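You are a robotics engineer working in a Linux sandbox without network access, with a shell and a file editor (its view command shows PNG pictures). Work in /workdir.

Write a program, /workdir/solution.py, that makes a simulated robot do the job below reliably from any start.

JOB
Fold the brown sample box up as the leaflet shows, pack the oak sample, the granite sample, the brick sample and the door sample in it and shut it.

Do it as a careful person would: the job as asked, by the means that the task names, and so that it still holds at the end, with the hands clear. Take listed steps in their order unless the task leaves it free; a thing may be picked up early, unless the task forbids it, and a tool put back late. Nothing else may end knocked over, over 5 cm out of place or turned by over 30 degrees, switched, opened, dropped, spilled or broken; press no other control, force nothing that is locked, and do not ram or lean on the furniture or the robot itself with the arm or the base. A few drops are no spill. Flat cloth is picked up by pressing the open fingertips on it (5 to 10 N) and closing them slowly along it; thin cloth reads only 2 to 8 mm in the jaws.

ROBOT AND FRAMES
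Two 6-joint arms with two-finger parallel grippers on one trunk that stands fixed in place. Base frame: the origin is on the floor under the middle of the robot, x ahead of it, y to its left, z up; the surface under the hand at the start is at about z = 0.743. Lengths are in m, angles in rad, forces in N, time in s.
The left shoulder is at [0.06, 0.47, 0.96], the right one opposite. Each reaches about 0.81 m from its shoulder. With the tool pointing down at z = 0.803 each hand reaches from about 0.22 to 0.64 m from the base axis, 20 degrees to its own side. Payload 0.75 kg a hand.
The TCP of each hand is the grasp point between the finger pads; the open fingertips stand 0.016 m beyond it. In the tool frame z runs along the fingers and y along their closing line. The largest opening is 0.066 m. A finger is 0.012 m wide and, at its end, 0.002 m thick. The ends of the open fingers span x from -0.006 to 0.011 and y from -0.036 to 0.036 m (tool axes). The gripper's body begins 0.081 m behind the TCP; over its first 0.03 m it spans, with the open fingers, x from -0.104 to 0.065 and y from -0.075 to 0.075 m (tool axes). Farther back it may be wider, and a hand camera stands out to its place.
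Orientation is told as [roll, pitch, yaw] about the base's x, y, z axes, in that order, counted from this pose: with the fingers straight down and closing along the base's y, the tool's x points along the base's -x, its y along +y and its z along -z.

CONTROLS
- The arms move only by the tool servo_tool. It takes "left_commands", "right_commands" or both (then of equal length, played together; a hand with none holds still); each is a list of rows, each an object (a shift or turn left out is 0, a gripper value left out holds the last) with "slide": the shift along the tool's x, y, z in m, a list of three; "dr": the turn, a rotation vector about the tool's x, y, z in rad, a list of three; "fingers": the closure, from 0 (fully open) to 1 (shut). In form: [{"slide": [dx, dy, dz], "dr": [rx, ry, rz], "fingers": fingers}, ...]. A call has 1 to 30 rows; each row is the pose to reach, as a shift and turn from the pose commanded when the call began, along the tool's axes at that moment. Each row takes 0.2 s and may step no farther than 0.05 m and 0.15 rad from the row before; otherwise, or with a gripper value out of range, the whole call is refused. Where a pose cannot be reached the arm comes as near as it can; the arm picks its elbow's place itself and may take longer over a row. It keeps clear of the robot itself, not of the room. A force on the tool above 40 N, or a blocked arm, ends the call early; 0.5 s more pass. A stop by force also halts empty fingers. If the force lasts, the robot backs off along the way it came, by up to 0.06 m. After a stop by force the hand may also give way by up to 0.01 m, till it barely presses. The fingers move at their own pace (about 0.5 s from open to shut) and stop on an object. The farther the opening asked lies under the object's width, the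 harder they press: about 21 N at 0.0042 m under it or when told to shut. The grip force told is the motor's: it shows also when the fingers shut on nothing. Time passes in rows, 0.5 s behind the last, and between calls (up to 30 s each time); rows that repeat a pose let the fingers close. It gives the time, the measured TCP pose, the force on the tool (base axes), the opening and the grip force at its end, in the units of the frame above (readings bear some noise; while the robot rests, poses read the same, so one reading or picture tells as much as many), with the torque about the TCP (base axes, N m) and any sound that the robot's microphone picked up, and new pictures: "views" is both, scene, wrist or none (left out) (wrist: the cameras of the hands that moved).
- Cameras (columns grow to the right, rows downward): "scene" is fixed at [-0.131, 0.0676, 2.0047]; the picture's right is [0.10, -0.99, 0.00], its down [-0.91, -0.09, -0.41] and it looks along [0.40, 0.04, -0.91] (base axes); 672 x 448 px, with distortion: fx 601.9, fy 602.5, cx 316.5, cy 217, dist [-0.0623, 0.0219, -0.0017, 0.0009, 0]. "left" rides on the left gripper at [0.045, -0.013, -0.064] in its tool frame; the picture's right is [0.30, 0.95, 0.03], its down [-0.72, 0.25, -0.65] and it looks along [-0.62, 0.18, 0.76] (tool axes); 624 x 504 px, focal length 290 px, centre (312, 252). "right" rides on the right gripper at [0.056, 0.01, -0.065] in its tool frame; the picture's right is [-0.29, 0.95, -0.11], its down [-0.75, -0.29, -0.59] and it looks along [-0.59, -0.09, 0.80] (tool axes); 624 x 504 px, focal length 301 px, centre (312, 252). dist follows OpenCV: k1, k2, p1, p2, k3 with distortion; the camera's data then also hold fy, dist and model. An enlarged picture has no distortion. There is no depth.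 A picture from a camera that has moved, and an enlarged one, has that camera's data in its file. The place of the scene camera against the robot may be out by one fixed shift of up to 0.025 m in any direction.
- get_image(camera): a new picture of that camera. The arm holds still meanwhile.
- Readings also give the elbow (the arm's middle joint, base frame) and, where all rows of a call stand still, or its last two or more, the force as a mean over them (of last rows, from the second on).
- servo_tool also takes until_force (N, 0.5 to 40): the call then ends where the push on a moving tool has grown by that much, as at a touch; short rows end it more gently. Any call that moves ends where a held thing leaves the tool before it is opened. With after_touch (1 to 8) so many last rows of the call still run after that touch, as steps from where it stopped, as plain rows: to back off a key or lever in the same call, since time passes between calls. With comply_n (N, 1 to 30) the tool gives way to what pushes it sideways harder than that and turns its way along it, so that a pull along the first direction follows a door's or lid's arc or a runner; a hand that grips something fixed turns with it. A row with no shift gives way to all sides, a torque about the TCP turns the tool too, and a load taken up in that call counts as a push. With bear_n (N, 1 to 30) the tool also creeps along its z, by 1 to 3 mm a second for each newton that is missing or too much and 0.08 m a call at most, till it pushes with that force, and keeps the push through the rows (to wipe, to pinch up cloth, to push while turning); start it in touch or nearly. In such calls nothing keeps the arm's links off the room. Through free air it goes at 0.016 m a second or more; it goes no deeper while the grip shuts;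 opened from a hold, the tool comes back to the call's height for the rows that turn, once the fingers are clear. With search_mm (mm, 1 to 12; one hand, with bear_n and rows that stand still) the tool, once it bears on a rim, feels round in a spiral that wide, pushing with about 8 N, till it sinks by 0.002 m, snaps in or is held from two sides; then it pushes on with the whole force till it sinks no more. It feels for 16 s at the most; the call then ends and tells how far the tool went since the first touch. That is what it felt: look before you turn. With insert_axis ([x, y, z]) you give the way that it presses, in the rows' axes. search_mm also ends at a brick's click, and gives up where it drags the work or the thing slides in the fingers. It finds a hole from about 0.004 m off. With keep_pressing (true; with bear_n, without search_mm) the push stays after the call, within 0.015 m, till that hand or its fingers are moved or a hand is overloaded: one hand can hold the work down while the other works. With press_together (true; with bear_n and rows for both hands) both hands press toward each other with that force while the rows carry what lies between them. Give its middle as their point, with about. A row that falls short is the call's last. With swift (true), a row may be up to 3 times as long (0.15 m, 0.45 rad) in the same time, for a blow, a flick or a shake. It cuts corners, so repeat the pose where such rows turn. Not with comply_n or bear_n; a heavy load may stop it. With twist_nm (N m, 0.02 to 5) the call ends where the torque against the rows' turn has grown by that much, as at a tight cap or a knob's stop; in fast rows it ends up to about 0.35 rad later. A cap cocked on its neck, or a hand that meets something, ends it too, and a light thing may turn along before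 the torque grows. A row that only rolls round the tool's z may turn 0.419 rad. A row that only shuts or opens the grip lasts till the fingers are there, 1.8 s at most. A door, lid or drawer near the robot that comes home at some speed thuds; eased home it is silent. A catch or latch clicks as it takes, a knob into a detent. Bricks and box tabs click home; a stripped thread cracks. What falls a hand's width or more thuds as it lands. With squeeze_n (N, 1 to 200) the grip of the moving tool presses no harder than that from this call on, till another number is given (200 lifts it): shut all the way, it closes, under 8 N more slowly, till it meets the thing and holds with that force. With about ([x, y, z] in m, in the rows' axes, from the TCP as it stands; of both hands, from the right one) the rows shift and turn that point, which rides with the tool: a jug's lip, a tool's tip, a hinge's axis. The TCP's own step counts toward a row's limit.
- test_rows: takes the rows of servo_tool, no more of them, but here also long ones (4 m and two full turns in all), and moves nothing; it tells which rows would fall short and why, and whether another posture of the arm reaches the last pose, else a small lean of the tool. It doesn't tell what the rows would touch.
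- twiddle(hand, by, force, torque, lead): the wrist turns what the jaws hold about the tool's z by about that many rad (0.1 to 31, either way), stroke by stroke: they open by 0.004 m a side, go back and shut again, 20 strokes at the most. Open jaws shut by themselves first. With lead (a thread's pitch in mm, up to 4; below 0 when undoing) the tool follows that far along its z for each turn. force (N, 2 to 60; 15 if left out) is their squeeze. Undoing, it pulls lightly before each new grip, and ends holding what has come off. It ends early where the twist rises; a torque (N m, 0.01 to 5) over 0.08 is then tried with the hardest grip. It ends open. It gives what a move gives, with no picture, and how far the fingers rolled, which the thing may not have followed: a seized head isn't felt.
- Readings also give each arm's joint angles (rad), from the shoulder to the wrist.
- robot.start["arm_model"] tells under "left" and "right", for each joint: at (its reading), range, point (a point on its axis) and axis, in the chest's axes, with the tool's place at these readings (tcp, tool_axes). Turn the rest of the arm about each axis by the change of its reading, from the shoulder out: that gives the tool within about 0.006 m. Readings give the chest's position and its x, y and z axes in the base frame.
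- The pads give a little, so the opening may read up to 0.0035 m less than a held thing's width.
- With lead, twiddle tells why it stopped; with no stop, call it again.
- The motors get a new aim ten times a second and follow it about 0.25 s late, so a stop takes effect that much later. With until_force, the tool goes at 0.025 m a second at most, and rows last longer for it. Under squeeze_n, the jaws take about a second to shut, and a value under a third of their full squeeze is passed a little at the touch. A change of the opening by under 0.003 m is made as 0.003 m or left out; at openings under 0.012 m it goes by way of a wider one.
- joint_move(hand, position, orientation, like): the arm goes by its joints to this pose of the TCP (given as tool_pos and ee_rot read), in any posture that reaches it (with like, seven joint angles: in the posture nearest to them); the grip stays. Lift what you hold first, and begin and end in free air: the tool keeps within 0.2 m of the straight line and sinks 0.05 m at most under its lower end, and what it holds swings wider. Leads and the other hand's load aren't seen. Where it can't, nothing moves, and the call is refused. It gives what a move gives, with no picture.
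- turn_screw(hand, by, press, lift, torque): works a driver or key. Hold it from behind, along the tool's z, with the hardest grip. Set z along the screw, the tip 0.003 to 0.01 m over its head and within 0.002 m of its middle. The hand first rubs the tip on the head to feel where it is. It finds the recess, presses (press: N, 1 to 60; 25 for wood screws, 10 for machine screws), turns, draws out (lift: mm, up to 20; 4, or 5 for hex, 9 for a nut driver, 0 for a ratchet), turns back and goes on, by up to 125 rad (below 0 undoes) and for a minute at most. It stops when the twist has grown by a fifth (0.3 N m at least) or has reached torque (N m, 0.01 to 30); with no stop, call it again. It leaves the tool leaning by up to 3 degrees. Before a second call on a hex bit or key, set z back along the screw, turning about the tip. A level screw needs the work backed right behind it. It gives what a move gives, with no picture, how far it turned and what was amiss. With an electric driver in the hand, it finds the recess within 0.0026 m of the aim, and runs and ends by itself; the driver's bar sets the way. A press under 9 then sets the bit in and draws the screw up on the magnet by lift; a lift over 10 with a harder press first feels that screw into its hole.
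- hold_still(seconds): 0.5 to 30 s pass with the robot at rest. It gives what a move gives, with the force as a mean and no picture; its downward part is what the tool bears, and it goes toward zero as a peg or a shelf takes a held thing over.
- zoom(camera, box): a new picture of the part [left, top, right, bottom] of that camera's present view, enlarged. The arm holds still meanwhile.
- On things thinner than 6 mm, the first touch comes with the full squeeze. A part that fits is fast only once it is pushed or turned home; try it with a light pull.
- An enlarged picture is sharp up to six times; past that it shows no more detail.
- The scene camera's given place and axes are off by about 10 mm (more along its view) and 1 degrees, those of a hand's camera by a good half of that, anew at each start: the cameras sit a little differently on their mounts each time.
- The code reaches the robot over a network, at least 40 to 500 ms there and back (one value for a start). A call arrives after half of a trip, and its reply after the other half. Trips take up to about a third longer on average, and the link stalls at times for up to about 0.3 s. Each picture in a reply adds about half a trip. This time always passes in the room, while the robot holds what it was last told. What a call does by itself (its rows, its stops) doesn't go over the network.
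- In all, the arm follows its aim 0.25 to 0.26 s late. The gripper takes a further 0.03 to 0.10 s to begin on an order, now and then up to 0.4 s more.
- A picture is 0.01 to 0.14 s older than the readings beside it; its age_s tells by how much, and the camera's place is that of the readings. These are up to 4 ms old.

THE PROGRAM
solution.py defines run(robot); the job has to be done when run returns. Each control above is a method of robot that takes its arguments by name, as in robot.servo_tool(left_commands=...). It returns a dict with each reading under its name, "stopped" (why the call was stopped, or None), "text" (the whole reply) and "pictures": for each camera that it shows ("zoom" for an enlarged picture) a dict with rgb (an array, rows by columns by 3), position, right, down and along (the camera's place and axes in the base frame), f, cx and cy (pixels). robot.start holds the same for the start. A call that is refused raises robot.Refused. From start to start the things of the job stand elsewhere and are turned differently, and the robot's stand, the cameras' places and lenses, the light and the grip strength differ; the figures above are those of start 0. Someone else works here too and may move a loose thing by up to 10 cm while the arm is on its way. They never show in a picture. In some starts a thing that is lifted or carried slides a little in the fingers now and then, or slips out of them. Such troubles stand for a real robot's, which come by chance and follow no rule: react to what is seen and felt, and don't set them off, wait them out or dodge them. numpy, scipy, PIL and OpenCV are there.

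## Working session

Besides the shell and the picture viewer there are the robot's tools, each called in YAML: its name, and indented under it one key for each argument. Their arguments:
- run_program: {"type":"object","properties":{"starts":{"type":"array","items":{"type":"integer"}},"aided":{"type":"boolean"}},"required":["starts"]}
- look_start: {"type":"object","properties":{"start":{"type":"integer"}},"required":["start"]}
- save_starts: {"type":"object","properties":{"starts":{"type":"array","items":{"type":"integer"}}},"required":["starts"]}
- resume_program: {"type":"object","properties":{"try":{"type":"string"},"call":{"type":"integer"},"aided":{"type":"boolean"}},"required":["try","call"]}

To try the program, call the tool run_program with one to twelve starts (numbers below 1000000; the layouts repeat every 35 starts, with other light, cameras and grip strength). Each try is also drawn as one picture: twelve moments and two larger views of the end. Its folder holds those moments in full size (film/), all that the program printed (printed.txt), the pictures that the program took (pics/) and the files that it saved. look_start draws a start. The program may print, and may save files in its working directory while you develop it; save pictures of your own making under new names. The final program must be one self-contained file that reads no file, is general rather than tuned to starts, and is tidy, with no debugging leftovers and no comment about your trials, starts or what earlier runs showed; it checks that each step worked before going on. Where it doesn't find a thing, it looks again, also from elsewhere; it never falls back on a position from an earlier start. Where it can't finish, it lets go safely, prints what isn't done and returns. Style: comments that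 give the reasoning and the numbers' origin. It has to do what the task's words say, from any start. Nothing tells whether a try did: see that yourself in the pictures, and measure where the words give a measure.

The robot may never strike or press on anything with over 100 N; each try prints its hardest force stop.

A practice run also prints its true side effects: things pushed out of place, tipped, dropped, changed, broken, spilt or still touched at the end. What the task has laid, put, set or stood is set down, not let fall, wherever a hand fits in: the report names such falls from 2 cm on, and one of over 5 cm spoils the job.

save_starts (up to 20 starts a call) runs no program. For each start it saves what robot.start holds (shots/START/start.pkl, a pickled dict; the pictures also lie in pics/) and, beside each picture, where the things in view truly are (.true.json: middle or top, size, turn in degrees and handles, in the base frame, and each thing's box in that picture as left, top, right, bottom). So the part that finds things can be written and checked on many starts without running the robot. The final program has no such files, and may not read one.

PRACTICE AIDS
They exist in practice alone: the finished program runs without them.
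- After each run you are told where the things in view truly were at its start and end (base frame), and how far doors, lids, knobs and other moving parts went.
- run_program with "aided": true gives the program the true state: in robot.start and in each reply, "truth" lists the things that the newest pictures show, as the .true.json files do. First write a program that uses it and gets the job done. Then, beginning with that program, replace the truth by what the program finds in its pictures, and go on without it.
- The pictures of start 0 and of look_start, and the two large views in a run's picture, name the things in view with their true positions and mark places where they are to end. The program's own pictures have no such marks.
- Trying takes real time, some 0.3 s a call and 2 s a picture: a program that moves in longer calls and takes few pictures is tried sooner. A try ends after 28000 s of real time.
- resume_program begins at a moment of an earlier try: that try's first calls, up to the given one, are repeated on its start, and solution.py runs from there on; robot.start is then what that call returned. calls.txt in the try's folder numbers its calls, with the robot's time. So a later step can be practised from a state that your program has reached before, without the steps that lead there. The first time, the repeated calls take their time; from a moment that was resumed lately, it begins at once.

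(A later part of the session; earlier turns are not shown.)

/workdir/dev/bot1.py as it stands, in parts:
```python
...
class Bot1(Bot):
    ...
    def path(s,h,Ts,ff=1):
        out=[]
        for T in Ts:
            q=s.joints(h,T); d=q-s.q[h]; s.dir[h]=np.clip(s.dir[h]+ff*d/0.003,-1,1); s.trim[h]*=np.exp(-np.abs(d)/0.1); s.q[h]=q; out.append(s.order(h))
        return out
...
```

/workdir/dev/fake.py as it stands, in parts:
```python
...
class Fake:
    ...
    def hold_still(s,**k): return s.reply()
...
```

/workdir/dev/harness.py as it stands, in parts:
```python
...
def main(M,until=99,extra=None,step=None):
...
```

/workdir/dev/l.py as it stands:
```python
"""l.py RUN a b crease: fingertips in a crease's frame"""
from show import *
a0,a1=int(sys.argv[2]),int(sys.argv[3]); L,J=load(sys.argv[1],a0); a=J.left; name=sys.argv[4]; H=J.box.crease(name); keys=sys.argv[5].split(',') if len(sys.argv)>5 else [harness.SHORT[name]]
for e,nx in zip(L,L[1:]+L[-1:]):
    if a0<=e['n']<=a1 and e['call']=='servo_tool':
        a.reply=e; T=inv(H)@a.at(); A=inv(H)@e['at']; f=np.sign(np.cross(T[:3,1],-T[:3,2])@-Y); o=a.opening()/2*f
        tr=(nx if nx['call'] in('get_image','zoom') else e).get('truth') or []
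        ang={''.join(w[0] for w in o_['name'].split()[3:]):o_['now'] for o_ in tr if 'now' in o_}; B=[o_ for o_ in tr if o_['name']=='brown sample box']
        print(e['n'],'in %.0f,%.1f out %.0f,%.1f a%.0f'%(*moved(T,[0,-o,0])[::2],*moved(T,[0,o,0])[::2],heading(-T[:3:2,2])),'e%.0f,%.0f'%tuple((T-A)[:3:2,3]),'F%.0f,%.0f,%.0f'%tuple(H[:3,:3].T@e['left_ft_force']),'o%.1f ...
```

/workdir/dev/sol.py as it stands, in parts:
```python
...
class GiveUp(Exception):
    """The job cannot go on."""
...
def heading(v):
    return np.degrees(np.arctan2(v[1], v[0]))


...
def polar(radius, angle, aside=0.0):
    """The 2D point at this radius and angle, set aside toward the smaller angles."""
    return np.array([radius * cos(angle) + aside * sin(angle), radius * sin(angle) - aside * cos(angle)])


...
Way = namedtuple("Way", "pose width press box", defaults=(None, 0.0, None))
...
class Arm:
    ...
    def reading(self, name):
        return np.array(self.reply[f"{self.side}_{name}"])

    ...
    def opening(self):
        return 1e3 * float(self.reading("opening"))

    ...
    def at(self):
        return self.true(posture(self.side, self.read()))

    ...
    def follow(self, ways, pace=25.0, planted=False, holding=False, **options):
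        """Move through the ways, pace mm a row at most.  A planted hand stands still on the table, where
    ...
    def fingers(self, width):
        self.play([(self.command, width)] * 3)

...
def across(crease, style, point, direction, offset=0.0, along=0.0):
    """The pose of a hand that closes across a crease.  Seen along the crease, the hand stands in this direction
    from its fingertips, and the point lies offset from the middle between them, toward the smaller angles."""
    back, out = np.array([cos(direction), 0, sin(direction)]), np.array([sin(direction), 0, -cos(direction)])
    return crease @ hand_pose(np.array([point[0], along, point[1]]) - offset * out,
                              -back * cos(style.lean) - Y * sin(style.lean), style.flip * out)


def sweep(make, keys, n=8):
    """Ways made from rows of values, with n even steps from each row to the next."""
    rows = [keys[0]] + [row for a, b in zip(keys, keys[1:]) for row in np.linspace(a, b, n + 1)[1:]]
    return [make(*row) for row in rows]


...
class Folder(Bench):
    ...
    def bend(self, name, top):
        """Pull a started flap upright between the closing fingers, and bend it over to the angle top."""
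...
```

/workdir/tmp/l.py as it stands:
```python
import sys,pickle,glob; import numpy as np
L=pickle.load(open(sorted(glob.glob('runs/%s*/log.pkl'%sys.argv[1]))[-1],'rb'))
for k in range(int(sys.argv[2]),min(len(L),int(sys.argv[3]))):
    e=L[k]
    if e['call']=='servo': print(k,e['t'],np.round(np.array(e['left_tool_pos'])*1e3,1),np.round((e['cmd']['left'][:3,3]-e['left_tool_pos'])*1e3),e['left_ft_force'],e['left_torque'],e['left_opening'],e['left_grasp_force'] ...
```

run_program:
  starts: [11,14,1,7]
  aided: true

```text
start 11: the program ran to its end; ended at 1394 s after 537 calls; force stops 0; side effects: none; picture: runs/063_start11/film.png
truly, at the start (base frame, m): brown sample box middle [0.407, 0.134, 0.733], turned 0.0 degrees; oak sample middle [0.626, -0.083, 0.742], turned 39.0 degrees; brown sample box inside top [0.407, 0.135, 0.734], turned 0.0 degrees; granite sample middle [0.425, -0.229, 0.742], turned -29.0 degrees; brick sample middle [0.386, -0.139, 0.741], turned -52.0 degrees; door sample middle [0.524, -0.229, 0.74], turned -112.0 degrees; brown sample box back wall middle [0.406, 0.243, 0.733], turned to -0.0 degrees (shut 90.0, open 0.0); brown sample box left side middle [0.282, 0.133, 0.733], turned to 0.0 degrees (shut 90.0, open 0.0); brown sample box left back ear middle [0.282, 0.241, 0.733], turned to 0.0 degrees (shut 90.0, open 0.0); brown sample box front wall middle [0.407, 0.024, 0.733], turned to -0.0 degrees (shut 90.0, open 0.0); brown sample box right side middle [0.531, 0.134, 0.733], turned to 0.0 degrees (shut 90.0, open 0.0); brown sample box right back ear middle [0.53, 0.241, 0.733], turned to 0.0 degrees (shut 90.0, open 0.0); brown sample box wall top middle [0.407, -0.007, 0.733], turned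 to -0.0 degrees (shut 90.0, open 0.0); brown sample box left front ear middle [0.283, 0.026, 0.733], turned to -0.0 degrees (shut 90.0, open 0.0); brown sample box lid middle [0.406, 0.347, 0.733], turned to 0.0 degrees (shut 90.0, open 0.0); brown sample box right front ear middle [0.531, 0.026, 0.733], turned to -0.0 degrees (shut 90.0, open 0.0)
truly, at the end (base frame, m): brown sample box middle [0.431, 0.212, 0.733], turned 15.0 degrees; oak sample middle [0.626, -0.083, 0.742], turned 39.0 degrees; brown sample box inside top [0.431, 0.214, 0.734], turned 15.0 degrees; granite sample middle [0.425, -0.229, 0.742], turned -29.0 degrees; brick sample middle [0.386, -0.139, 0.741], turned -52.0 degrees; door sample middle [0.524, -0.229, 0.74], turned -112.0 degrees; brown sample box left front ear middle [0.361, 0.082, 0.76], turned to -2.1 degrees (shut 90.0, open 0.0); brown sample box left side middle [0.334, 0.186, 0.76], turned to 82.5 degrees (shut 90.0, open 0.0); brown sample box left back ear middle [0.305, 0.29, 0.76], turned to -2.2 degrees (shut 90.0, open 0.0); brown sample box front wall middle [0.459, 0.106, 0.733], turned to 0.0 degrees (shut 90.0, open 0.0); brown sample box wall top middle [0.467, 0.077, 0.733], turned to -0.0 degrees (shut 90.0, open 0.0); brown sample box inner wall middle [0.475, 0.047, 0.733], turned to 0.0 degrees (shut 90.0, open 0.0); brown sample box right front ear middle [0.556, 0.134, 0.76], turned to -1.8 degrees (shut 90.0, open 0.0); brown sample box right side middle [0.528, 0.238, 0.76], turned to 82.5 degrees (shut 90.0, open 0.0); brown sample box back wall middle [0.403, 0.318, 0.733], turned to -0.0 degrees (shut 90.0, open 0.0); brown sample box right back ear middle [0.502, 0.342, 0.76], turned to -4.0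 degrees (shut 90.0, open 0.0)
truly, parts that move: brown sample box back wall turns from 90 (shut) to 0 (open) degrees: -0 at the start, -1 to 0.2 on the way, -0 at the end; brown sample box left side turns from 90 (shut) to 0 (open) degrees: 0 at the start, 0 to 140 on the way, 82.5 at the end; brown sample box left back ear turns from 90 (shut) to 0 (open) degrees: 0 at the start, -8 to 0.4 on the way, -2.2 at the end; brown sample box front wall turns from 90 (shut) to 0 (open) degrees: -0 at the start, -0 to 0.9 on the way, 0 at the end; brown sample box right side turns from 90 (shut) to 0 (open) degrees: 0 at the start, 0 to 138.9 on the way, 82.5 at the end; brown sample box right back ear turns from 90 (shut) to 0 (open) degrees: 0 at the start, -5.1 to 0 on the way, -4 at the end; brown sample box wall top turns from 90 (shut) to 0 (open) degrees: -0 at the start, -0 to -0 on the way, -0 at the end; brown sample box left front ear turns from 90 (shut) to 0 (open) degrees: -0 at the start, -7.8 to 1 on the way, -2.1 at the end

start 14: the program ran to its end; ended at 1075 s after 448 calls; force stops 1, the hardest at 40 N; side effects: none; picture: runs/063_start14/film.png
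truly, at the start (base frame, m): brown sample box middle [0.447, 0.251, 0.747], turned -31.0 degrees; oak sample middle [0.422, -0.026, 0.756], turned 108.0 degrees; brown sample box inside top [0.448, 0.253, 0.749], turned -31.0 degrees; granite sample middle [0.342, -0.046, 0.756], turned -63.0 degrees; brick sample middle [0.534, -0.006, 0.755], turned 133.0 degrees; door sample middle [0.494, -0.169, 0.755], turned -30.0 degrees; brown sample box front wall middle [0.391, 0.157, 0.747], turned to -0.0 degrees (shut 90.0, open 0.0); brown sample box wall top middle [0.375, 0.131, 0.747], turned to -0.0 degrees (shut 90.0, open 0.0); brown sample box left front ear middle [0.285, 0.223, 0.747], turned to -0.0 degrees (shut 90.0, open 0.0); brown sample box inner wall middle [0.359, 0.105, 0.747], turned to -0.0 degrees (shut 90.0, open 0.0); brown sample box left side middle [0.341, 0.315, 0.747], turned to 0.0 degrees (shut 90.0, open 0.0); brown sample box right front ear middle [0.498, 0.095, 0.747], turned to -0.0 degrees (shut 90.0, open 0.0); brown sample box right side middle [0.554, 0.187, 0.747], turned to 0.0 degrees (shut 90.0, open 0.0); brown sample box back wall middle [0.503, 0.345, 0.747], turned to -0.0 degrees (shut 90.0, open 0.0); brown sample box left back ear middle [0.396, 0.407, 0.747], turned to 0.0 degrees (shut 90.0, open 0.0); brown sample box right back ear middle [0.609, 0.28, 0.747], turned to 0.0 degrees (shut 90.0, open 0.0)
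truly, at the end (base frame, m): brown sample box middle [0.492, 0.304, 0.747], turned -25.0 degrees; oak sample middle [0.422, -0.026, 0.756], turned 108.0 degrees; brown sample box inside top [0.493, 0.306, 0.749], turned -25.0 degrees; granite sample middle [0.342, -0.046, 0.756], turned -63.0 degrees; brick sample middle [0.534, -0.006, 0.755], turned 133.0 degrees; door sample middle [0.494, -0.169, 0.755], turned -30.0 degrees; brown sample box inner wall middle [0.441, 0.196, 0.823], turned to 18.7 degrees (shut 90.0, open 0.0); brown sample box wall top middle [0.442, 0.198, 0.793], turned to 17.1 degrees (shut 90.0, open 0.0); brown sample box left front ear middle [0.388, 0.26, 0.781], turned to 76.5 degrees (shut 90.0, open 0.0); brown sample box front wall middle [0.45, 0.215, 0.769], turned to 51.0 degrees (shut 90.0, open 0.0); brown sample box right front ear middle [0.524, 0.195, 0.781], turned to 76.2 degrees (shut 90.0, open 0.0); brown sample box left side middle [0.399, 0.348, 0.774], turned to 76.2 degrees (shut 90.0, open 0.0); brown sample box right side middle [0.586, 0.26, 0.774], turned to 75.8 degrees (shut 90.0, open 0.0); brown sample box left back ear middle [0.441, 0.447, 0.773], turned to -8.8 degrees (shut 90.0, open 0.0); brown sample box right back ear middle [0.633, 0.356, 0.773], turned to -4.4 degrees (shut 90.0, open 0.0); air scrubber switch middle [0.491, -0.379, 0.618], turned to -0.0 degrees (shut 0.0, open 50.0)
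truly, parts that move: brown sample box front wall turns from 90 (shut) to 0 (open) degrees: -0 at the start, -0 to 93.4 on the way, 51 at the end; brown sample box wall top turns from 90 (shut) to 0 (open) degrees: -0 at the start, -0.2 to 52.3 on the way, 17.1 at the end; brown sample box left front ear turns from 90 (shut) to 0 (open) degrees: -0 at the start, -12 to 107.6 on the way, 76.5 at the end; brown sample box inner wall turns from 90 (shut) to 0 (open) degrees: -0 at the start, -0 to 44.2 on the way, 18.7 at the end; brown sample box left side turns from 90 (shut) to 0 (open) degrees: 0 at the start, 0 to 142.2 on the way, 76.2 at the end; brown sample box right front ear turns from 90 (shut) to 0 (open) degrees: -0 at the start, -5.6 to 107.6 on the way, 76.2 at the end; brown sample box right side turns from 90 (shut) to 0 (open) degrees: 0 at the start, 0 to 139.2 on the way, 75.8 at the end; brown sample box back wall turns from 90 (shut) to 0 (open) degrees: -0 at the start, -2.4 to 2.7 on the way, -0 at the end

start 1: the program ran to its end; ended at 746 s after 292 calls; force stops 0; side effects: none; picture: runs/063_start1/film.png
truly, at the start (base frame, m): brown sample box middle [0.473, 0.166, 0.732], turned -17.0 degrees; oak sample middle [0.427, -0.122, 0.741], turned 47.0 degrees; brown sample box inside top [0.473, 0.167, 0.734], turned -17.0 degrees; granite sample middle [0.522, -0.228, 0.741], turned -84.0 degrees; brick sample middle [0.351, -0.209, 0.74], turned -66.0 degrees; door sample middle [0.569, -0.08, 0.739], turned 177.0 degrees; brown sample box left front ear middle [0.323, 0.098, 0.732], turned to -0.0 degrees (shut 90.0, open 0.0); brown sample box front wall middle [0.441, 0.061, 0.732], turned to -0.0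 degrees (shut 90.0, open 0.0); brown sample box wall top middle [0.433, 0.031, 0.732], turned to -0.0 degrees (shut 90.0, open 0.0); brown sample box inner wall middle [0.424, 0.002, 0.732], turned to -0.0 degrees (shut 90.0, open 0.0); brown sample box left side middle [0.354, 0.201, 0.732], turned to 0.0 degrees (shut 90.0, open 0.0); brown sample box right front ear middle [0.561, 0.027, 0.732], turned to -0.0 degrees (shut 90.0, open 0.0); brown sample box left back ear middle [0.385, 0.304, 0.732], turned to 0.0 degrees (shut 90.0, open 0.0); brown sample box back wall middle [0.504, 0.27, 0.732], turned to -0.0 degrees (shut 90.0, open 0.0); brown sample box right side middle [0.592, 0.13, 0.732], turned to 0.0 degrees (shut 90.0, open 0.0); brown sample box right back ear middle [0.623, 0.233, 0.732], turned to 0.0 degrees (shut 90.0, open 0.0)
truly, at the end (base frame, m): brown sample box middle [0.552, 0.277, 0.732], turned -6.0 degrees; oak sample middle [0.427, -0.122, 0.741], turned 47.0 degrees; brown sample box inside top [0.552, 0.278, 0.734], turned -6.0 degrees; granite sample middle [0.522, -0.228, 0.741], turned -84.0 degrees; brick sample middle [0.351, -0.209, 0.74], turned -66.0 degrees; door sample middle [0.569, -0.08, 0.739], turned 177.0 degrees; brown sample box right side middle [0.653, 0.265, 0.76], turned to 80.5 degrees (shut 90.0, open 0.0); brown sample box right back ear middle [0.666, 0.372, 0.759], turned to -3.0 degrees (shut 90.0, open 0.0); brown sample box right front ear middle [0.642, 0.158, 0.759], turned to -2.8 degrees (shut 90.0, open 0.0); leaflet middle [0.751, 0.176, 0.863], turned -102.0 degrees; brown sample box back wall middle [0.564, 0.385, 0.732], turned to -0.2 degrees (shut 90.0, open 0.0); brown sample box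 front wall middle [0.54, 0.168, 0.732], turned to 0.3 degrees (shut 90.0, open 0.0); brown sample box wall top middle [0.537, 0.137, 0.732], turned to -0.3 degrees (shut 90.0, open 0.0); brown sample box inner wall middle [0.533, 0.107, 0.732], turned to -0.2 degrees (shut 90.0, open 0.0); brown sample box left side middle [0.429, 0.291, 0.732], turned to -0.0 degrees (shut 90.0, open 0.0); brown sample box right lid wing middle [0.689, 0.48, 0.732], turned to 0.2 degrees (shut 90.0, open 0.0)
truly, parts that move: brown sample box left front ear turns from 90 (shut) to 0 (open) degrees: -0 at the start, -0 to 0.7 on the way, 0.2 at the end; brown sample box front wall turns from 90 (shut) to 0 (open) degrees: -0 at the start, -0 to 0.8 on the way, 0.3 at the end; brown sample box wall top turns from 90 (shut) to 0 (open) degrees: -0 at the start, -0.3 to -0 on the way, -0.3 at the end; brown sample box inner wall turns from 90 (shut) to 0 (open) degrees: -0 at the start, -0.2 to -0 on the way, -0.2 at the end; brown sample box left side turns from 90 (shut) to 0 (open) degrees: 0 at the start, 0 to 0 on the way, -0 at the end; brown sample box right front ear turns from 90 (shut) to 0 (open) degrees: -0 at the start, -6 to -0 on the way, -2.8 at the end; brown sample box left back ear turns from 90 (shut) to 0 (open) degrees: 0 at the start, 0 to 0.4 on the way, 0.4 at the end; brown sample box back wall turns from 90 (shut) to 0 (open) degrees: -0 at the start, -0.2 to 0.1 on the way, -0.2 at the end

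start 7: the program ran to its end; ended at 1054 s after 451 calls; force stops 0; side effects: none; picture: runs/063_start7/film.png
truly, at the start (base frame, m): brown sample box middle [0.439, 0.31, 0.739], turned 7.0 degrees; oak sample middle [0.417, -0.06, 0.748], turned -166.0 degrees; brown sample box inside top [0.438, 0.312, 0.74], turned 7.0 degrees; granite sample middle [0.258, -0.12, 0.748], turned -95.0 degrees; brick sample middle [0.321, -0.037, 0.747], turned 161.0 degrees; door sample middle [0.562, -0.124, 0.747], turned 103.0 degrees; brown sample box front wall middle [0.453, 0.202, 0.739], turned to -0.0 degrees (shut 90.0, open 0.0); brown sample box left side middle [0.315, 0.294, 0.739], turned to 0.0 degrees (shut 90.0, open 0.0); brown sample box wall top middle [0.457, 0.171, 0.739], turned to -0.0 degrees (shut 90.0, open 0.0); brown sample box left front ear middle [0.33, 0.187, 0.739], turned to -0.0 degrees (shut 90.0, open 0.0); brown sample box inner wall middle [0.461, 0.141, 0.739], turned to -0.0 degrees (shut 90.0, open 0.0); brown sample box back wall middle [0.424, 0.418, 0.739], turned to -0.0 degrees (shut 90.0, open 0.0); brown sample box left back ear middle [0.302, 0.401, 0.739], turned to 0.0 degrees (shut 90.0, open 0.0); brown sample box right side middle [0.562, 0.326, 0.739], turned to 0.0 degrees (shut 90.0, open 0.0); brown sample box right front ear middle [0.576, 0.22, 0.739], turned to -0.0 degrees (shut 90.0, open 0.0); brown sample box right back ear middle [0.548, 0.433, 0.739], turned to 0.0 degrees (shut 90.0, open 0.0)
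truly, at the end (base frame, m): brown sample box middle [0.569, 0.311, 0.739], turned 59.0 degrees; oak sample middle [0.417, -0.06, 0.748], turned -166.0 degrees; brown sample box inside top [0.567, 0.312, 0.741], turned 59.0 degrees; granite sample middle [0.258, -0.12, 0.748], turned -95.0 degrees; brick sample middle [0.321, -0.037, 0.747], turned 161.0 degrees; door sample middle [0.562, -0.124, 0.747], turned 103.0 degrees; brown sample box right back ear middle [0.522, 0.433, 0.766], turned to 31.6 degrees (shut 90.0, open 0.0); brown sample box lid middle [0.386, 0.421, 0.739], turned to 0.1 degrees (shut 90.0, open 0.0); brown sample box right lid wing middle [0.441, 0.52, 0.74], turned to 1.4 degrees (shut 90.0, open 0.0); brown sample box back wall middle [0.475, 0.367, 0.739], turned to -0.1 degrees (shut 90.0, open 0.0); brown sample box left back ear middle [0.425, 0.28, 0.766], turned to -8.1 degrees (shut 90.0, open 0.0); brown sample box lid flap middle [0.301, 0.472, 0.739], turned to 0.1 degrees (shut 90.0, open 0.0); brown sample box right side middle [0.618, 0.393, 0.767], turned to 91.4 degrees (shut 90.0, open 0.0); brown sample box left lid wing middle [0.325, 0.326, 0.739], turned to 0.8 degrees (shut 90.0, open 0.0); air scrubber switch middle [0.394, -0.347, 0.61], turned to -0.0 degrees (shut 0.0, open 50.0); brown sample box left side middle [0.519, 0.228, 0.767], turned to 88.8 degrees (shut 90.0, open 0.0)
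truly, parts that move: brown sample box front wall turns from 90 (shut) to 0 (open) degrees: -0 at the start, -0.1 to 92.2 on the way, 89.6 at the end; brown sample box left side turns from 90 (shut) to 0 (open) degrees: 0 at the start, 0 to 141.4 on the way, 88.8 at the end; brown sample box wall top turns from 90 (shut) to 0 (open) degrees: -0 at the start, -0 to 79.6 on the way, 77.2 at the end; brown sample box left front ear turns from 90 (shut) to 0 (open) degrees: -0 at the start, -9.5 to 136.1 on the way, 89.6 at the end; brown sample box inner wall turns from 90 (shut) to 0 (open) degrees: -0 at the start, -0 to 111.4 on the way, 101.9 at the end; brown sample box back wall turns from 90 (shut) to 0 (open) degrees: -0 at the start, -2 to 2.5 on the way, -0.1 at the end; brown sample box left back ear turns from 90 (shut) to 0 (open) degrees: 0 at the start, -9.7 to 0.1 on the way, -8.1 at the end; brown sample box right side turns from 90 (shut) to 0 (open) degrees: 0 at the start, 0 to 139.2 on the way, 91.4 at the end
```

```bash
cd /workdir; W=125 ./lg 063_start11 'sample|choose'; W=125 ./lg 063_start1/ 'sample|choose'
```

```text
== 063_start11
0 0s  survey 
22 51s   no sighting
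32 80s   no sighting
39 101s   no sighting
43 112s   no sighting
49 137s   leaflet [684.  255.  -13.7] 3.8
67 188s  fold_flap far side 79 85
67 188s   pry_up far side
98 236s   look 396 143 0.6 (d-3,6,1 t0) rs=8/6 n177 0.98 F28
98 236s   pry_up far side
131 287s   look 388 145 0.6 (d-3,5,1 t0) rs=21/19 n173 0.95 F30
131 287s   bend far side 145.9
145 331s   look 388 142 0.9 (d-3,5,-0 t0) rs=76/77 n134 0.82 F10
145 331s   bend far side 155.4
150 349s    STOP stopped in row 10 (left hand): the held thing left the tool; the commanded pose is now the measured one
151 351s    STOP stopped in row 5 (left hand): the held thing left the tool; the commanded pose is now the measured one
152 353s    STOP stopped in row 6 (left hand): the held thing left the tool; the commanded pose is now the measured one
168 396s   look 356 145 -0.0 (d-2,5,-0 t0) n386 0.69 F11
168 396s   bend far side 165.0
173 415s    STOP stopped in row 9 (left hand): the held thing left the tool; the commanded pose is now the measured one
186 454s   look 325 150 -1.5 (d-3,5,1 t0) rs=78/78 rfe=0/-2 rbe=0/-2 n140 0.77 F10
186 454s   bend far side 174.5
186 454s    slide_to [365. 140.   0.]
199 487s    look 362 137 0.1 (d-3,6,0 t0) rs=78/83 n132 0.83 F9
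222 553s   SETBACK in look the box does not look as it should
222 553s  let_go 
230 572s  SETBACK in look the box does not look as it should
230 572s  let_go 
234 581s  look 332 145 -2.3 (d-3,5,1 t0) rs=78/79 n141 0.77 F11
234 581s  fold_flap far side 79 85
234 581s   bend far side 145.9
234 581s    slide_to [365. 140.   0.]
247 614s    look 363 139 0.3 (d-3,6,0 t0) rs=78/84 n133 0.84 F11
261 661s   look 361 139 0.6 (d-3,5,1 t0) rs=84/85 n128 0.81 F9
261 661s  fold_flap near side 79 85
261 661s   pry_up near side
261 661s    slide_to [425. 160.   8.]
274 692s    look 423 159 8.8 (d-4,6,1 t0) n301 0.72 F8
277 703s    in_place 0.41
282 716s    look 423 159 8.8 (d-4,6,1 t0) n297 0.70 F6
309 759s   look 433 162 11.2 (d-4,6,0 t0) ls=14/12 n320 0.73 F35
309 759s   bend near side 145.9
312 771s    in_place 0.48
317 784s    look 433 162 11.1 (d-4,6,0 t0) n304 0.74 F6
335 830s   look 434 162 12.0 (d-5,7,-0 t0) ls=77/76 n306 0.70 F11
335 830s   bend near side 155.4
337 842s    in_place 0.50
339 847s    STOP stopped in row 10 (left hand): the held thing left the tool; the commanded pose is now the measured one
340 848s    STOP stopped in row 6 (left hand): the held thing left the tool; the commanded pose is now the measured one
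352 884s   look 463 171 13.0 (d-5,7,-0 t0) ls=75/74 n374 0.81 F7
352 884s   bend near side 165.0
354 894s    in_place 0.77
356 899s    STOP stopped in row 10 (left hand): the held thing left the tool; the commanded pose is now the measured one
368 936s   look 490 177 13.9 (d-5,7,-0 t0) ls=78/78 n375 0.82 F7
368 936s   bend near side 174.5
378 960s    STOP stopped in row 14 (left hand): the held thing left the tool; the commanded pose is now the measured one
390 996s   look 518 179 10.2 (d-5,7,0 t0) lbe=0/-2 n360 0.78 F9
390 996s   bend near side 176
390 996s    slide_to [470. 180.   8.]
402 1028s    look 474 179 7.9 (d-4,7,-0 t0) ls=78/82 n319 0.72 F8
413 1053s    STOP stopped in row 11 (left hand): the held thing left the tool; the commanded pose is now the measured one
425 1089s   look 503 182 8.9 (d-5,7,-0 t0) ls=77/77 n358 0.79 F7
425 1089s   bend near side 176
425 1089s    slide_to [470. 180.   8.]
436 1120s    look 473 182 8.1 (d-5,7,0 t0) ls=77/82 n320 0.72 F8
438 1131s    in_place 0.80
440 1136s    STOP stopped in row 10 (left hand): the held thing left the tool; the commanded pose is now the measured one
452 1173s   look 502 185 8.9 (d-5,6,-0 t0) ls=77/77 n364 0.80 F8
452 1173s   bend near side 176
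452 1173s    slide_to [470. 180.   8.]
463 1205s    look 471 180 7.9 (d-4,6,-0 t0) rs=84/83 ls=77/82 n328 0.73 F8
473 1229s    STOP stopped in row 10 (left hand): the held thing left the tool; the commanded pose is now the measured one
485 1266s   look 500 180 7.1 (d-5,6,0 t0) ls=77/77 lfe=0/-2 n357 0.77 F8
485 1266s   SETBACK in fold_flap the near side does not stay folded
485 1266s  let_go 
490 1276s  look 501 180 7.2 (d-4,6,0 t0) n355 0.85 F9
490 1276s  fold_flap near side 79 85
490 1276s   bend near side 145.9
490 1276s    slide_to [425. 220.  16.]
492 1288s     in_place 0.80
505 1317s    SETBACK in look the box does not look as it should
505 1317s  let_go 
513 1336s  SETBACK in look the box does not look as it should
513 1336s  let_go 
521 1356s  SETBACK in look the box does not look as it should
521 1356s  let_go 
529 1375s  SETBACK in look the box does not look as it should
529 1375s  let_go 
537 1394s  SETBACK in look the box does not look as it should
537 1394s  FAILED [('run', 92), ('attempt', 1498)] GiveUp(Setback('the box does not look as it should'))
537 1394s  real 984s cpu 137s
== calls.txt
== film
== film.png
== log.pkl
== log.txt
== meas.pkl
== pics
== printed.txt
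== solution.py
== states.pklgrep: /workdir/runs/063_start1/calls.txt/log.txt: Not a directory
grep: /workdir/runs/063_start1/film/log.txt: No such file or directory
grep: /workdir/runs/063_start1/film.png/log.txt: Not a directory
grep: /workdir/runs/063_start1/log.pkl/log.txt: Not a directory
grep: /workdir/runs/063_start1/log.txt/log.txt: Not a directory
grep: /workdir/runs/063_start1/meas.pkl/log.txt: Not a directory
grep: /workdir/runs/063_start1/pics/log.txt: No such file or directory
grep: /workdir/runs/063_start1/printed.txt/log.txt: Not a directory
grep: /workdir/runs/063_start1/solution.py/log.txt: Not a directory
grep: /workdir/runs/063_start1/states.pkl/log.txt: Not a directory
```

```bash
cd /workdir && W=135 ./lg 063_start14 'sample|choose'; W=135 ./lg 063_start7 'sample|choose'
```

```text
== 063_start14
0 0s  survey 
50 137s   leaflet [708.  208.   -4.3] 3.8
69 196s  fold_flap far side 79 85
69 196s   pry_up far side
103 245s   look 431 257 -31.6 (d-10,1,0 t0) rs=19/17 n206 0.98 F28
103 245s   bend far side 145.9
103 245s    slide_to [485.  360.  -31.6]
113 269s    look 492 351 -29.9 (d-10,0,0 t0) n217 0.93 F22
113 269s    slide_to [485.  380.  -29.9]
123 289s    look 486 370 -30.3 (d-10,1,-0 t0) n212 0.96 F16
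142 339s   look 487 371 -30.4 (d-9,1,-0 t0) rs=76/76 n150 0.75 F9
142 339s   bend far side 155.4
150 359s    STOP stopped in row 11 (left hand): the held thing left the tool; the commanded pose is now the measured one
163 400s   look 459 388 -32.7 (d-9,-0,0 t0) n125 0.65 F9
163 400s   bend far side 165.0
163 400s    slide_to [485. 400. -40.]
175 432s    look 483 399 -39.8 (d-11,-0,0 t0) rs=76/81 n172 0.99 F10
196 491s   look 468 415 -43.6 (d-4,-6,0 t0) rs=87/78 rfe=0/-4 rbe=0/-5 n126 0.65 F10
196 491s  fold_flap near side 79 85
196 491s   pry_up near side
196 491s    slide_to [530. 360. -24.]
199 502s     in_place 0.77
209 524s    look 527 363 -24.8 (d-10,-0,0 t0) rs=87/84 n269 0.88 F10
238 575s   look 537 360 -23.7 (d-11,-0,-1 t0) ls=14/12 n307 0.86 F36
238 575s   bend near side 145.9
238 575s    slide_to [440. 300. -24.]
241 587s     in_place 0.72
250 608s    look 439 299 -24.7 (d-10,0,-1 t0) n257 0.81 F10
263 652s   look 441 298 -25.0 (d-10,0,-0 t0) ls=76/77 lfe=0/-3 lbe=0/-3 n273 0.73 F5
263 652s   bend near side 155.4
272 671s    STOP stopped in row 10 (left hand): the held thing left the tool; the commanded pose is now the measured one
284 708s   look 462 289 -24.2 (d-11,-0,-0 t0) ls=85/85 lfe=0/-9 lbe=0/-9 n316 0.75 F10
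284 708s  fold_ear far front ear
284 708s   turn_ear far front ear 149.3
304 754s   look 448 282 -19.1 (d-11,-0,-0 t0) rs=87/95 rfe=107/94 n159 0.80 F32
304 754s  fold_ear near front ear
304 754s   turn_ear near front ear 149.3
324 801s   look 442 275 -24.8 (d-10,-0,0 t0) ls=85/95 lfe=97/94 n148 0.64 F19
324 801s  raise_front 
324 801s   tip_forward 
324 801s    slide_to [470. 300. -24.]
327 815s     in_place 0.74
340 842s    look 470 297 -24.3 (d-10,-0,-0 t0) n458 0.63 F9
367 902s   look 459 263 -24.4 (d-9,0,-0 t0) fw=43/43 rs=87/81 ls=85/83 rfe=107/78 lfe=97/79 n131 0.63 F24
367 902s  lock_front 
367 902s   roll_front 
384 953s    STOP stopped in row 10 (left hand): the held thing left the tool; the commanded pose is now the measured one
405 983s    STOP stopped in row 4 (left hand): the force on the tool passed its limit at 40 N (the readings are from after the 
405 983s    SETBACK in bear stopped in row 4 (left hand): the force on the tool passed its limit at 40 N (the readings are from 
405 983s  let_go 
416 1004s  SETBACK in look the box does not look as it should
416 1004s  let_go 
424 1022s  SETBACK in look the box does not look as it should
424 1022s  let_go 
432 1040s  SETBACK in look the box does not look as it should
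432 1040s  let_go 
440 1057s  SETBACK in look the box does not look as it should
440 1057s  let_go 
448 1075s  SETBACK in look the box does not look as it should
448 1075s  FAILED [('run', 92), ('attempt', 1498)] GiveUp(Setback('the box does not look as it should'))
448 1075s  real 775s cpu 85s
== 063_start7
0 0s  survey 
18 37s   no sighting
50 138s   leaflet [663.  322.   -6.3] 5.4
77 212s  fold_flap far side 79 85
77 212s   pry_up far side
111 261s   look 426 311 8.4 (d-3,0,0 t0) rs=18/17 n108 0.85 F28
111 261s   bend far side 145.9
132 312s   look 426 310 8.7 (d-4,-1,1 t0) rs=75/77 rbe=0/-2 n82 0.77 F8
132 312s   bend far side 155.4
137 330s    STOP stopped in row 10 (left hand): the held thing left the tool; the commanded pose is now the measured one
138 332s    STOP stopped in row 4 (left hand): the held thing left the tool; the commanded pose is now the measured one
150 369s   look 398 309 7.9 (d-2,1,1 t0) rs=82/82 rfe=0/-3 n106 0.82 F12
150 369s  fold_flap near side 79 85
150 369s   pry_up near side
150 369s    slide_to [425. 300.   8.]
163 401s    look 422 301 8.1 (d-4,3,0 t0) n159 0.77 F9
165 411s    in_place 0.43
170 423s    look 422 301 8.1 (d-4,3,0 t0) n167 0.77 F5
199 468s   look 428 301 8.8 (d-3,2,1 t0) ls=19/17 n187 0.82 F34
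199 468s   bend near side 145.9
202 480s    in_place 0.36
207 493s    look 427 301 8.7 (d-4,2,1 t0) n179 0.83 F4
219 538s   look 431 300 8.6 (d-4,2,1 t0) ls=75/76 n211 0.85 F10
219 538s   bend near side 155.4
221 550s    in_place 0.54
227 559s    STOP stopped in row 11 (left hand): the held thing left the tool; the commanded pose is now the measured one
228 561s    STOP stopped in row 5 (left hand): the held thing left the tool; the commanded pose is now the measured one
229 562s    STOP stopped in row 4 (left hand): the held thing left the tool; the commanded pose is now the measured one
241 597s   look 454 308 10.6 (d-4,2,1 t0) ls=85/85 lfe=0/-8 lbe=0/-8 n242 0.68 F11
241 597s  fold_ear far front ear
241 597s   turn_ear far front ear 149.3
241 597s    slide_to [440. 320.   8.]
243 606s     in_place 0.74
252 625s    look 442 317 7.9 (d-2,-1,-0 t0) n142 0.82 F6
272 670s   look 477 353 -14.5 (d-4,2,1 t0) rfe=69/67 n250 0.81 F32
272 670s   turn_ear far front ear 158.9
293 710s   look 470 352 -14.6 (d-14,3,-1 t0) rs=82/95 rfe=101/94 n122 0.70 F30
293 710s  fold_ear near front ear
293 710s   turn_ear near front ear 149.3
295 718s    in_place 0.59
317 763s   look 448 379 0.2 (d-3,-0,0 t0) lfe=77/74 n333 0.62 F19
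317 763s  raise_front 
317 763s   tip_forward 
338 817s   look 447 341 -0.3 (d-5,1,-0 t0) fw=47/45 rs=82/82 rfe=101/79 lfe=77/82 n133 0.78 F23
338 817s  lock_front 
338 817s   roll_front 
356 868s    STOP stopped in row 10 (left hand): the held thing left the tool; the commanded pose is now the measured one
377 895s    ! heard: click, click
386 909s   look 445 354 -0.1 (d-5,2,-0 t0) fw=90/90 wt=90/77 iw=90/102 rs=82/89 ls=85/89 rfe=101/90 lfe=77/90 n191 0.79 F32
386 909s  fold_ear far back ear
386 909s   turn_ear far back ear 149.3
411 964s   SETBACK in look the box does not look as it should
411 964s  let_go 
419 983s  SETBACK in look the box does not look as it should
419 983s  let_go 
427 1001s  SETBACK in look the box does not look as it should
427 1001s  let_go 
435 1019s  SETBACK in look the box does not look as it should
435 1019s  let_go 
443 1036s  SETBACK in look the box does not look as it should
443 1036s  let_go 
451 1054s  SETBACK in look the box does not look as it should
451 1054s  FAILED [('run', 92), ('attempt', 1498)] GiveUp(Setback('the box does not look as it should'))
451 1054s  real 776s cpu 94s
```

```bash
cd /workdir && ./py dev/l.py 063_start11 134 141 "far side"; ./py dev/l.py 063_start11 150 163 "far side";  ./py dev/l.py 063_start11 190 196 "far side"; ./py dev/l.py 063_start11 251 258 "far side"; W=135 ./lg 063_start1 'sample|choose' | sed -n 1,32p
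```

```text
135 in 5,28.6 out 57,28.5 a90 e-1,-0 F1,-1,1 o51.9 g0 19 B-94,-5,0 t0
136 in 2,41.8 out 4,41.8 a90 e3,0 F7,-5,-2 o2.0 g33 88 B-91,-8,0 t0
137 in 0,41.6 out 2,41.6 a90 e1,0 F7,-4,-2 o2.0 g32 89 B-93,-8,0 t0
138 in -0,41.5 out 2,41.5 a90 e1,0 F8,-4,-2 o2.0 g33 89 B-93,-8,0 t0
139 in -27,32.6 out -26,33.6 a129 e-27,-8 F-2,1,1 o1.7 g34 129 B-94,-8,0 t0
140 in -2,42.5 out 0,42.5 a90 e-1,1 F-4,3,1 o1.7 g33 90 B-94,-8,0 t0
141 in -18,74.9 out 16,74.8 a90 e-1,-2 F0,0,-3 o33.9 g0 77 B-94,-8,0 t0
150 in 8,38.2 out 11,38.2 a90 e9,-3 F-0,-0,-0 o3.5 g4 84 B-88,-7,0 t0
151 in 7,38.1 out 10,38.1 a90 e-1,-0 F-1,1,0 o2.9 g3 90 B-85,-7,0 t0
152 in 4,38.4 out 5,38.4 a89 e-4,0 F-2,1,0 o1.7 g33 89 B-89,-6,0 t0
153 in -1,38.5 out 1,38.5 a90 e-4,0 F7,-6,-2 o1.7 g33 90 B-93,-5,0 t0
154 in -1,38.5 out 1,38.5 a90 e-4,0 F7,-5,-2 o1.7 g33 90 B-93,-5,0 t0
155 in -53,14.3 out -30,21.6 a108 e-28,-22 F0,2,10 o24.1 g2 138 B-101,-4,0 t0
156 in -52,18.7 out -29,23.9 a103 e-26,-19 F6,-4,-3 o23.5 g0 95 B-123,-2,0 t0
157 in -26,36.0 out -6,38.8 a98 e-1,-2 F-4,4,1 o20.3 g0 76 B-126,-2,0 t0
158 in -37,68.0 out -3,72.5 a97 e-1,-4 F2,-2,-2 o34.5 g0 76 B-126,-2,0 t0
159 in -39,90.1 out -5,94.7 a98 e-2,-3 F1,-0,-4 o34.5 g0 76 B-126,-2,0 t0
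161 in -1,171.4 out -4,151.6 a58 e-1,-1 F-10,3,-0 o66.1 g0 76 B-126,-2,0 t0
163 in -97,182.2 out -93,172.5 a89 e1,-1 F6,-6,1 o66.1 g0 76 B-126,-2,0 t0
190 in -22,72.9 out 24,72.2 a89 e1,-0 F1,-1,2 o46.1 g0 78 B-93,-5,0 t0
191 in -22,33.5 out 24,32.6 a89 e1,0 F1,-0,2 o46.1 g0 78 B-93,-5,0 t0
192 in -1,33.0 out 1,33.0 a89 e-0,0 F-1,1,9 o2.0 g33 87 B-95,-7,0 t0
193 in 37,32.7 out 39,32.6 a89 e-2,-0 F-6,4,2 o1.7 g33 89 B-56,-18,0 t0
194 in 21,76.1 out 57,75.3 a89 e-2,-2 F-0,-1,-3 o35.7 g0 83 B-56,-18,0 t0
195 in 38,169.4 out 37,149.1 a59 e1,-3 F-7,3,0 o65.8 g0 83 B-56,-18,0 t0
196 in 39,170.7 out 34,150.9 a58 e-0,-2 F-8,3,-1 o65.8 g0 83 B-56,-18,0 t0
251 in -7,64.7 out 26,64.7 a90 e-0,-0 F-0,-0,1 o33.9 g0 84 B-93,-6,0 t0
252 in -0,40.3 out 2,40.3 a90 e1,-1 F6,-4,-2 o1.7 g33 89 B-93,-6,1 t1
253 in -0,40.3 out 2,40.3 a90 e1,-1 F7,-5,-1 o1.7 g33 89 B-93,-6,1 t1
254 in -27,30.4 out -26,31.5 a128 e-26,-10 F-2,1,-0 o1.7 g33 128 B-95,-6,0 t0
255 in -2,40.8 out -0,40.8 a90 e-1,-1 F-5,5,1 o1.7 g34 90 B-94,-5,2 t1
256 in -18,75.1 out 16,74.8 a90 e-1,-1 F0,-0,-2 o33.9 g0 85 B-95,-5,0 t0
257 in -0,171.5 out -3,151.8 a58 e1,-1 F-8,3,-0 o65.8 g0 85 B-95,-5,0 t0
258 in -0,171.5 out -3,151.8 a58 e1,-1 F-7,3,-1 o65.8 g0 85 B-95,-5,0 t0
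== 063_start1
0 0s  survey 
50 143s   leaflet [652. 189. -12.] 5.9
69 204s  fold_flap far side 79 85
69 204s   pry_up far side
69 204s    slide_to [470.  320.  -17.6]
79 228s    look 472 318 -17.3 (d-3,-4,-0 t0) n225 0.97 F16
110 277s   look 467 323 -17.7 (d-3,-3,-1 t0) rs=5/5 n220 0.98 F28
110 277s   pry_up far side
139 318s    STOP stopped in row 4 (left hand): the held thing left the tool; the commanded pose is now the measured one
148 336s   look 462 325 -17.5 (d-2,-4,-1 t0) rs=21/17 n171 0.97 F28
148 336s   bend far side 145.9
161 380s   look 461 322 -16.9 (d-3,-5,-1 t0) rs=76/77 rfe=0/-2 rbe=0/-3 n157 0.98 F8
161 380s   bend far side 155.4
161 380s    slide_to [485. 260.   0.]
174 415s    look 486 263 0.2 (d-2,-4,-1 t0) n176 0.94 F13
181 434s    STOP stopped in row 10 (left hand): the held thing left the tool; the commanded pose is now the measured one
182 436s    STOP stopped in row 6 (left hand): the held thing left the tool; the commanded pose is now the measured one
195 476s   look 458 265 -0.1 (d-3,-3,-1 t0) rs=82/83 n151 0.90 F10
195 476s  fold_flap near side 79 85
195 476s   pry_up near side
195 476s    slide_to [530. 280.  -8.]
208 510s    look 550 273 -7.3 (d-2,-4,-1 t0) rs=82/80 n302 0.72 F9
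208 510s    slide_to [530. 280.  -8.]
210 518s     in_place 0.50
213 524s     SETBACK in slide_to the fingers have not got hold of the card
213 524s  let_go 
219 539s  look 550 273 -7.2 (d-2,-4,-1 t0) n232 0.67 F10
219 539s  fold_flap near side 79 85
219 539s   pry_up near side
219 539s    slide_to [530. 280.  -8.]
221 547s     in_place 0.49
```

```bash
cd /workdir && sed -i 's#runs/$1\*#runs/$1 /workdir/runs/$1_*#; s#do echo#do [ -d $d ] || continue; echo#' lg && cat > solution.py <<'E'
import sys; sys.path.insert(0,'/workdir/dev')
import sol, harness
from sol import *
def extra(J,P):
    arm=J.left; name='far side'; real=arm.follow; st={}
    def grab(ways,**k):
        if len(ways)==25 and 'done' not in st and arm.opening()<4: st['done']=1; raise GiveUp()
        real(ways,**k)
    ap=J.approach
    def app(*a): st['style']=ap(*a); return st['style']
    J.approach=app; arm.follow=grab
    try: J.bend(name,140)
    except GiveUp: pass
    del arm.follow, J.approach
    crease=J.box.crease(name)
    def over(a,p=0): return Way(across(crease,st['style'],polar(41.5,a),a),0,p)
    for top,t in ((110,0),(110,0),(110,5),(110,20),(125,0),(125,10),(135,0),(135,0),(135,10),(135,30),(146,0),(146,10)):
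        arm.follow(sweep(over,[(80,0),(top,4)])); a=P.ang['rs']; f=arm.reading('ft_force'); h=heading(-(inv(crease)@arm.at())[:3:2,2]); tq=crease[:3,1]@arm.reading('torque')
        if t: P.hold_still(seconds=t)
        b=P.ang['rs']
        arm.follow(sweep(over,[(top,4),(88 if top>130 else 75,0)])); arm.fingers(40); r=P.ang['rs']; P.hold_still(seconds=5)
        P.say('top',top,'t',t,'hand %.0f'%h,a,b,'rest',r,P.ang['rs'],f,'%.2f'%tq,P.ang['rfe']); arm.fingers(0)
run=harness.main(sol,until=0,extra=extra)
E
```

```text
(no output)
```

resume_program:
  try: "063_start11"
  call: 131
  aided: true

```text
start 11: the program ran to its end; ended at 599 s after 78 calls; force stops 0; side effects: none; picture: runs/064_start11/film.png
truly, at the start (base frame, m): brown sample box middle [0.407, 0.134, 0.733], turned 0.0 degrees; oak sample middle [0.626, -0.083, 0.742], turned 39.0 degrees; brown sample box inside top [0.407, 0.135, 0.734], turned 0.0 degrees; granite sample middle [0.425, -0.229, 0.742], turned -29.0 degrees; brick sample middle [0.386, -0.139, 0.741], turned -52.0 degrees; door sample middle [0.524, -0.229, 0.74], turned -112.0 degrees; brown sample box back wall middle [0.406, 0.243, 0.733], turned to -0.0 degrees (shut 90.0, open 0.0); brown sample box left side middle [0.282, 0.133, 0.733], turned to 0.0 degrees (shut 90.0, open 0.0); brown sample box left back ear middle [0.282, 0.241, 0.733], turned to 0.0 degrees (shut 90.0, open 0.0); brown sample box front wall middle [0.407, 0.024, 0.733], turned to -0.0 degrees (shut 90.0, open 0.0); brown sample box right side middle [0.531, 0.134, 0.733], turned to 0.0 degrees (shut 90.0, open 0.0); brown sample box right back ear middle [0.53, 0.241, 0.733], turned to 0.0 degrees (shut 90.0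, open 0.0); brown sample box wall top middle [0.407, -0.007, 0.733], turned to -0.0 degrees (shut 90.0, open 0.0); brown sample box left front ear middle [0.283, 0.026, 0.733], turned to -0.0 degrees (shut 90.0, open 0.0); brown sample box lid middle [0.406, 0.347, 0.733], turned to 0.0 degrees (shut 90.0, open 0.0); brown sample box right front ear middle [0.531, 0.026, 0.733], turned to -0.0 degrees (shut 90.0, open 0.0)
truly, at the end (base frame, m): brown sample box middle [0.404, 0.137, 0.733], turned 1.0 degrees; oak sample middle [0.626, -0.083, 0.742], turned 39.0 degrees; brown sample box inside top [0.404, 0.138, 0.734], turned 1.0 degrees; granite sample middle [0.425, -0.229, 0.742], turned -29.0 degrees; brick sample middle [0.386, -0.139, 0.741], turned -52.0 degrees; door sample middle [0.524, -0.229, 0.74], turned -112.0 degrees; brown sample box right side middle [0.515, 0.139, 0.756], turned to 58.4 degrees (shut 90.0, open 0.0); brown sample box right front ear middle [0.518, 0.032, 0.756], turned to -1.2 degrees (shut 90.0, open 0.0); brown sample box right back ear middle [0.513, 0.247, 0.756], turned to -1.2 degrees (shut 90.0, open 0.0); brown sample box front wall middle [0.407, 0.027, 0.733], turned to 0.0 degrees (shut 90.0, open 0.0); brown sample box back wall middle [0.402, 0.246, 0.733], turned to -0.0 degrees (shut 90.0, open 0.0); brown sample box wall top middle [0.408, -0.003, 0.733], turned to -0.0 degrees (shut 90.0, open 0.0); brown sample box inner wall middle [0.408, -0.034, 0.733], turned to -0.0 degrees (shut 90.0, open 0.0); brown sample box left side middle [0.28, 0.134, 0.733], turned to 0.8 degrees (shut 90.0, open 0.0); brown sample box right lid wing middle [0.512, 0.356, 0.733], turned to 0.0 degrees (shut 90.0, open 0.0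); brown sample box lid middle [0.399, 0.35, 0.733], turned to 0.0 degrees (shut 90.0, open 0.0)
truly, parts that move: brown sample box back wall turns from 90 (shut) to 0 (open) degrees: -0 at the start, -0 to 0.1 on the way, -0 at the end; brown sample box left side turns from 90 (shut) to 0 (open) degrees: 0 at the start, 0 to 0.8 on the way, 0.8 at the end; brown sample box left back ear turns from 90 (shut) to 0 (open) degrees: 0 at the start, 0 to 0 on the way, 0 at the end; brown sample box front wall turns from 90 (shut) to 0 (open) degrees: -0 at the start, -0 to 0.5 on the way, 0 at the end; brown sample box right side turns from 90 (shut) to 0 (open) degrees: 0 at the start, 0 to 125.7 on the way, 58.4 at the end; brown sample box right back ear turns from 90 (shut) to 0 (open) degrees: 0 at the start, -1.2 to 0 on the way, -1.2 at the end; brown sample box wall top turns from 90 (shut) to 0 (open) degrees: -0 at the start, -0 to -0 on the way, -0 at the end; brown sample box left front ear turns from 90 (shut) to 0 (open) degrees: -0 at the start, -0 to -0 on the way, 0 at the end
```

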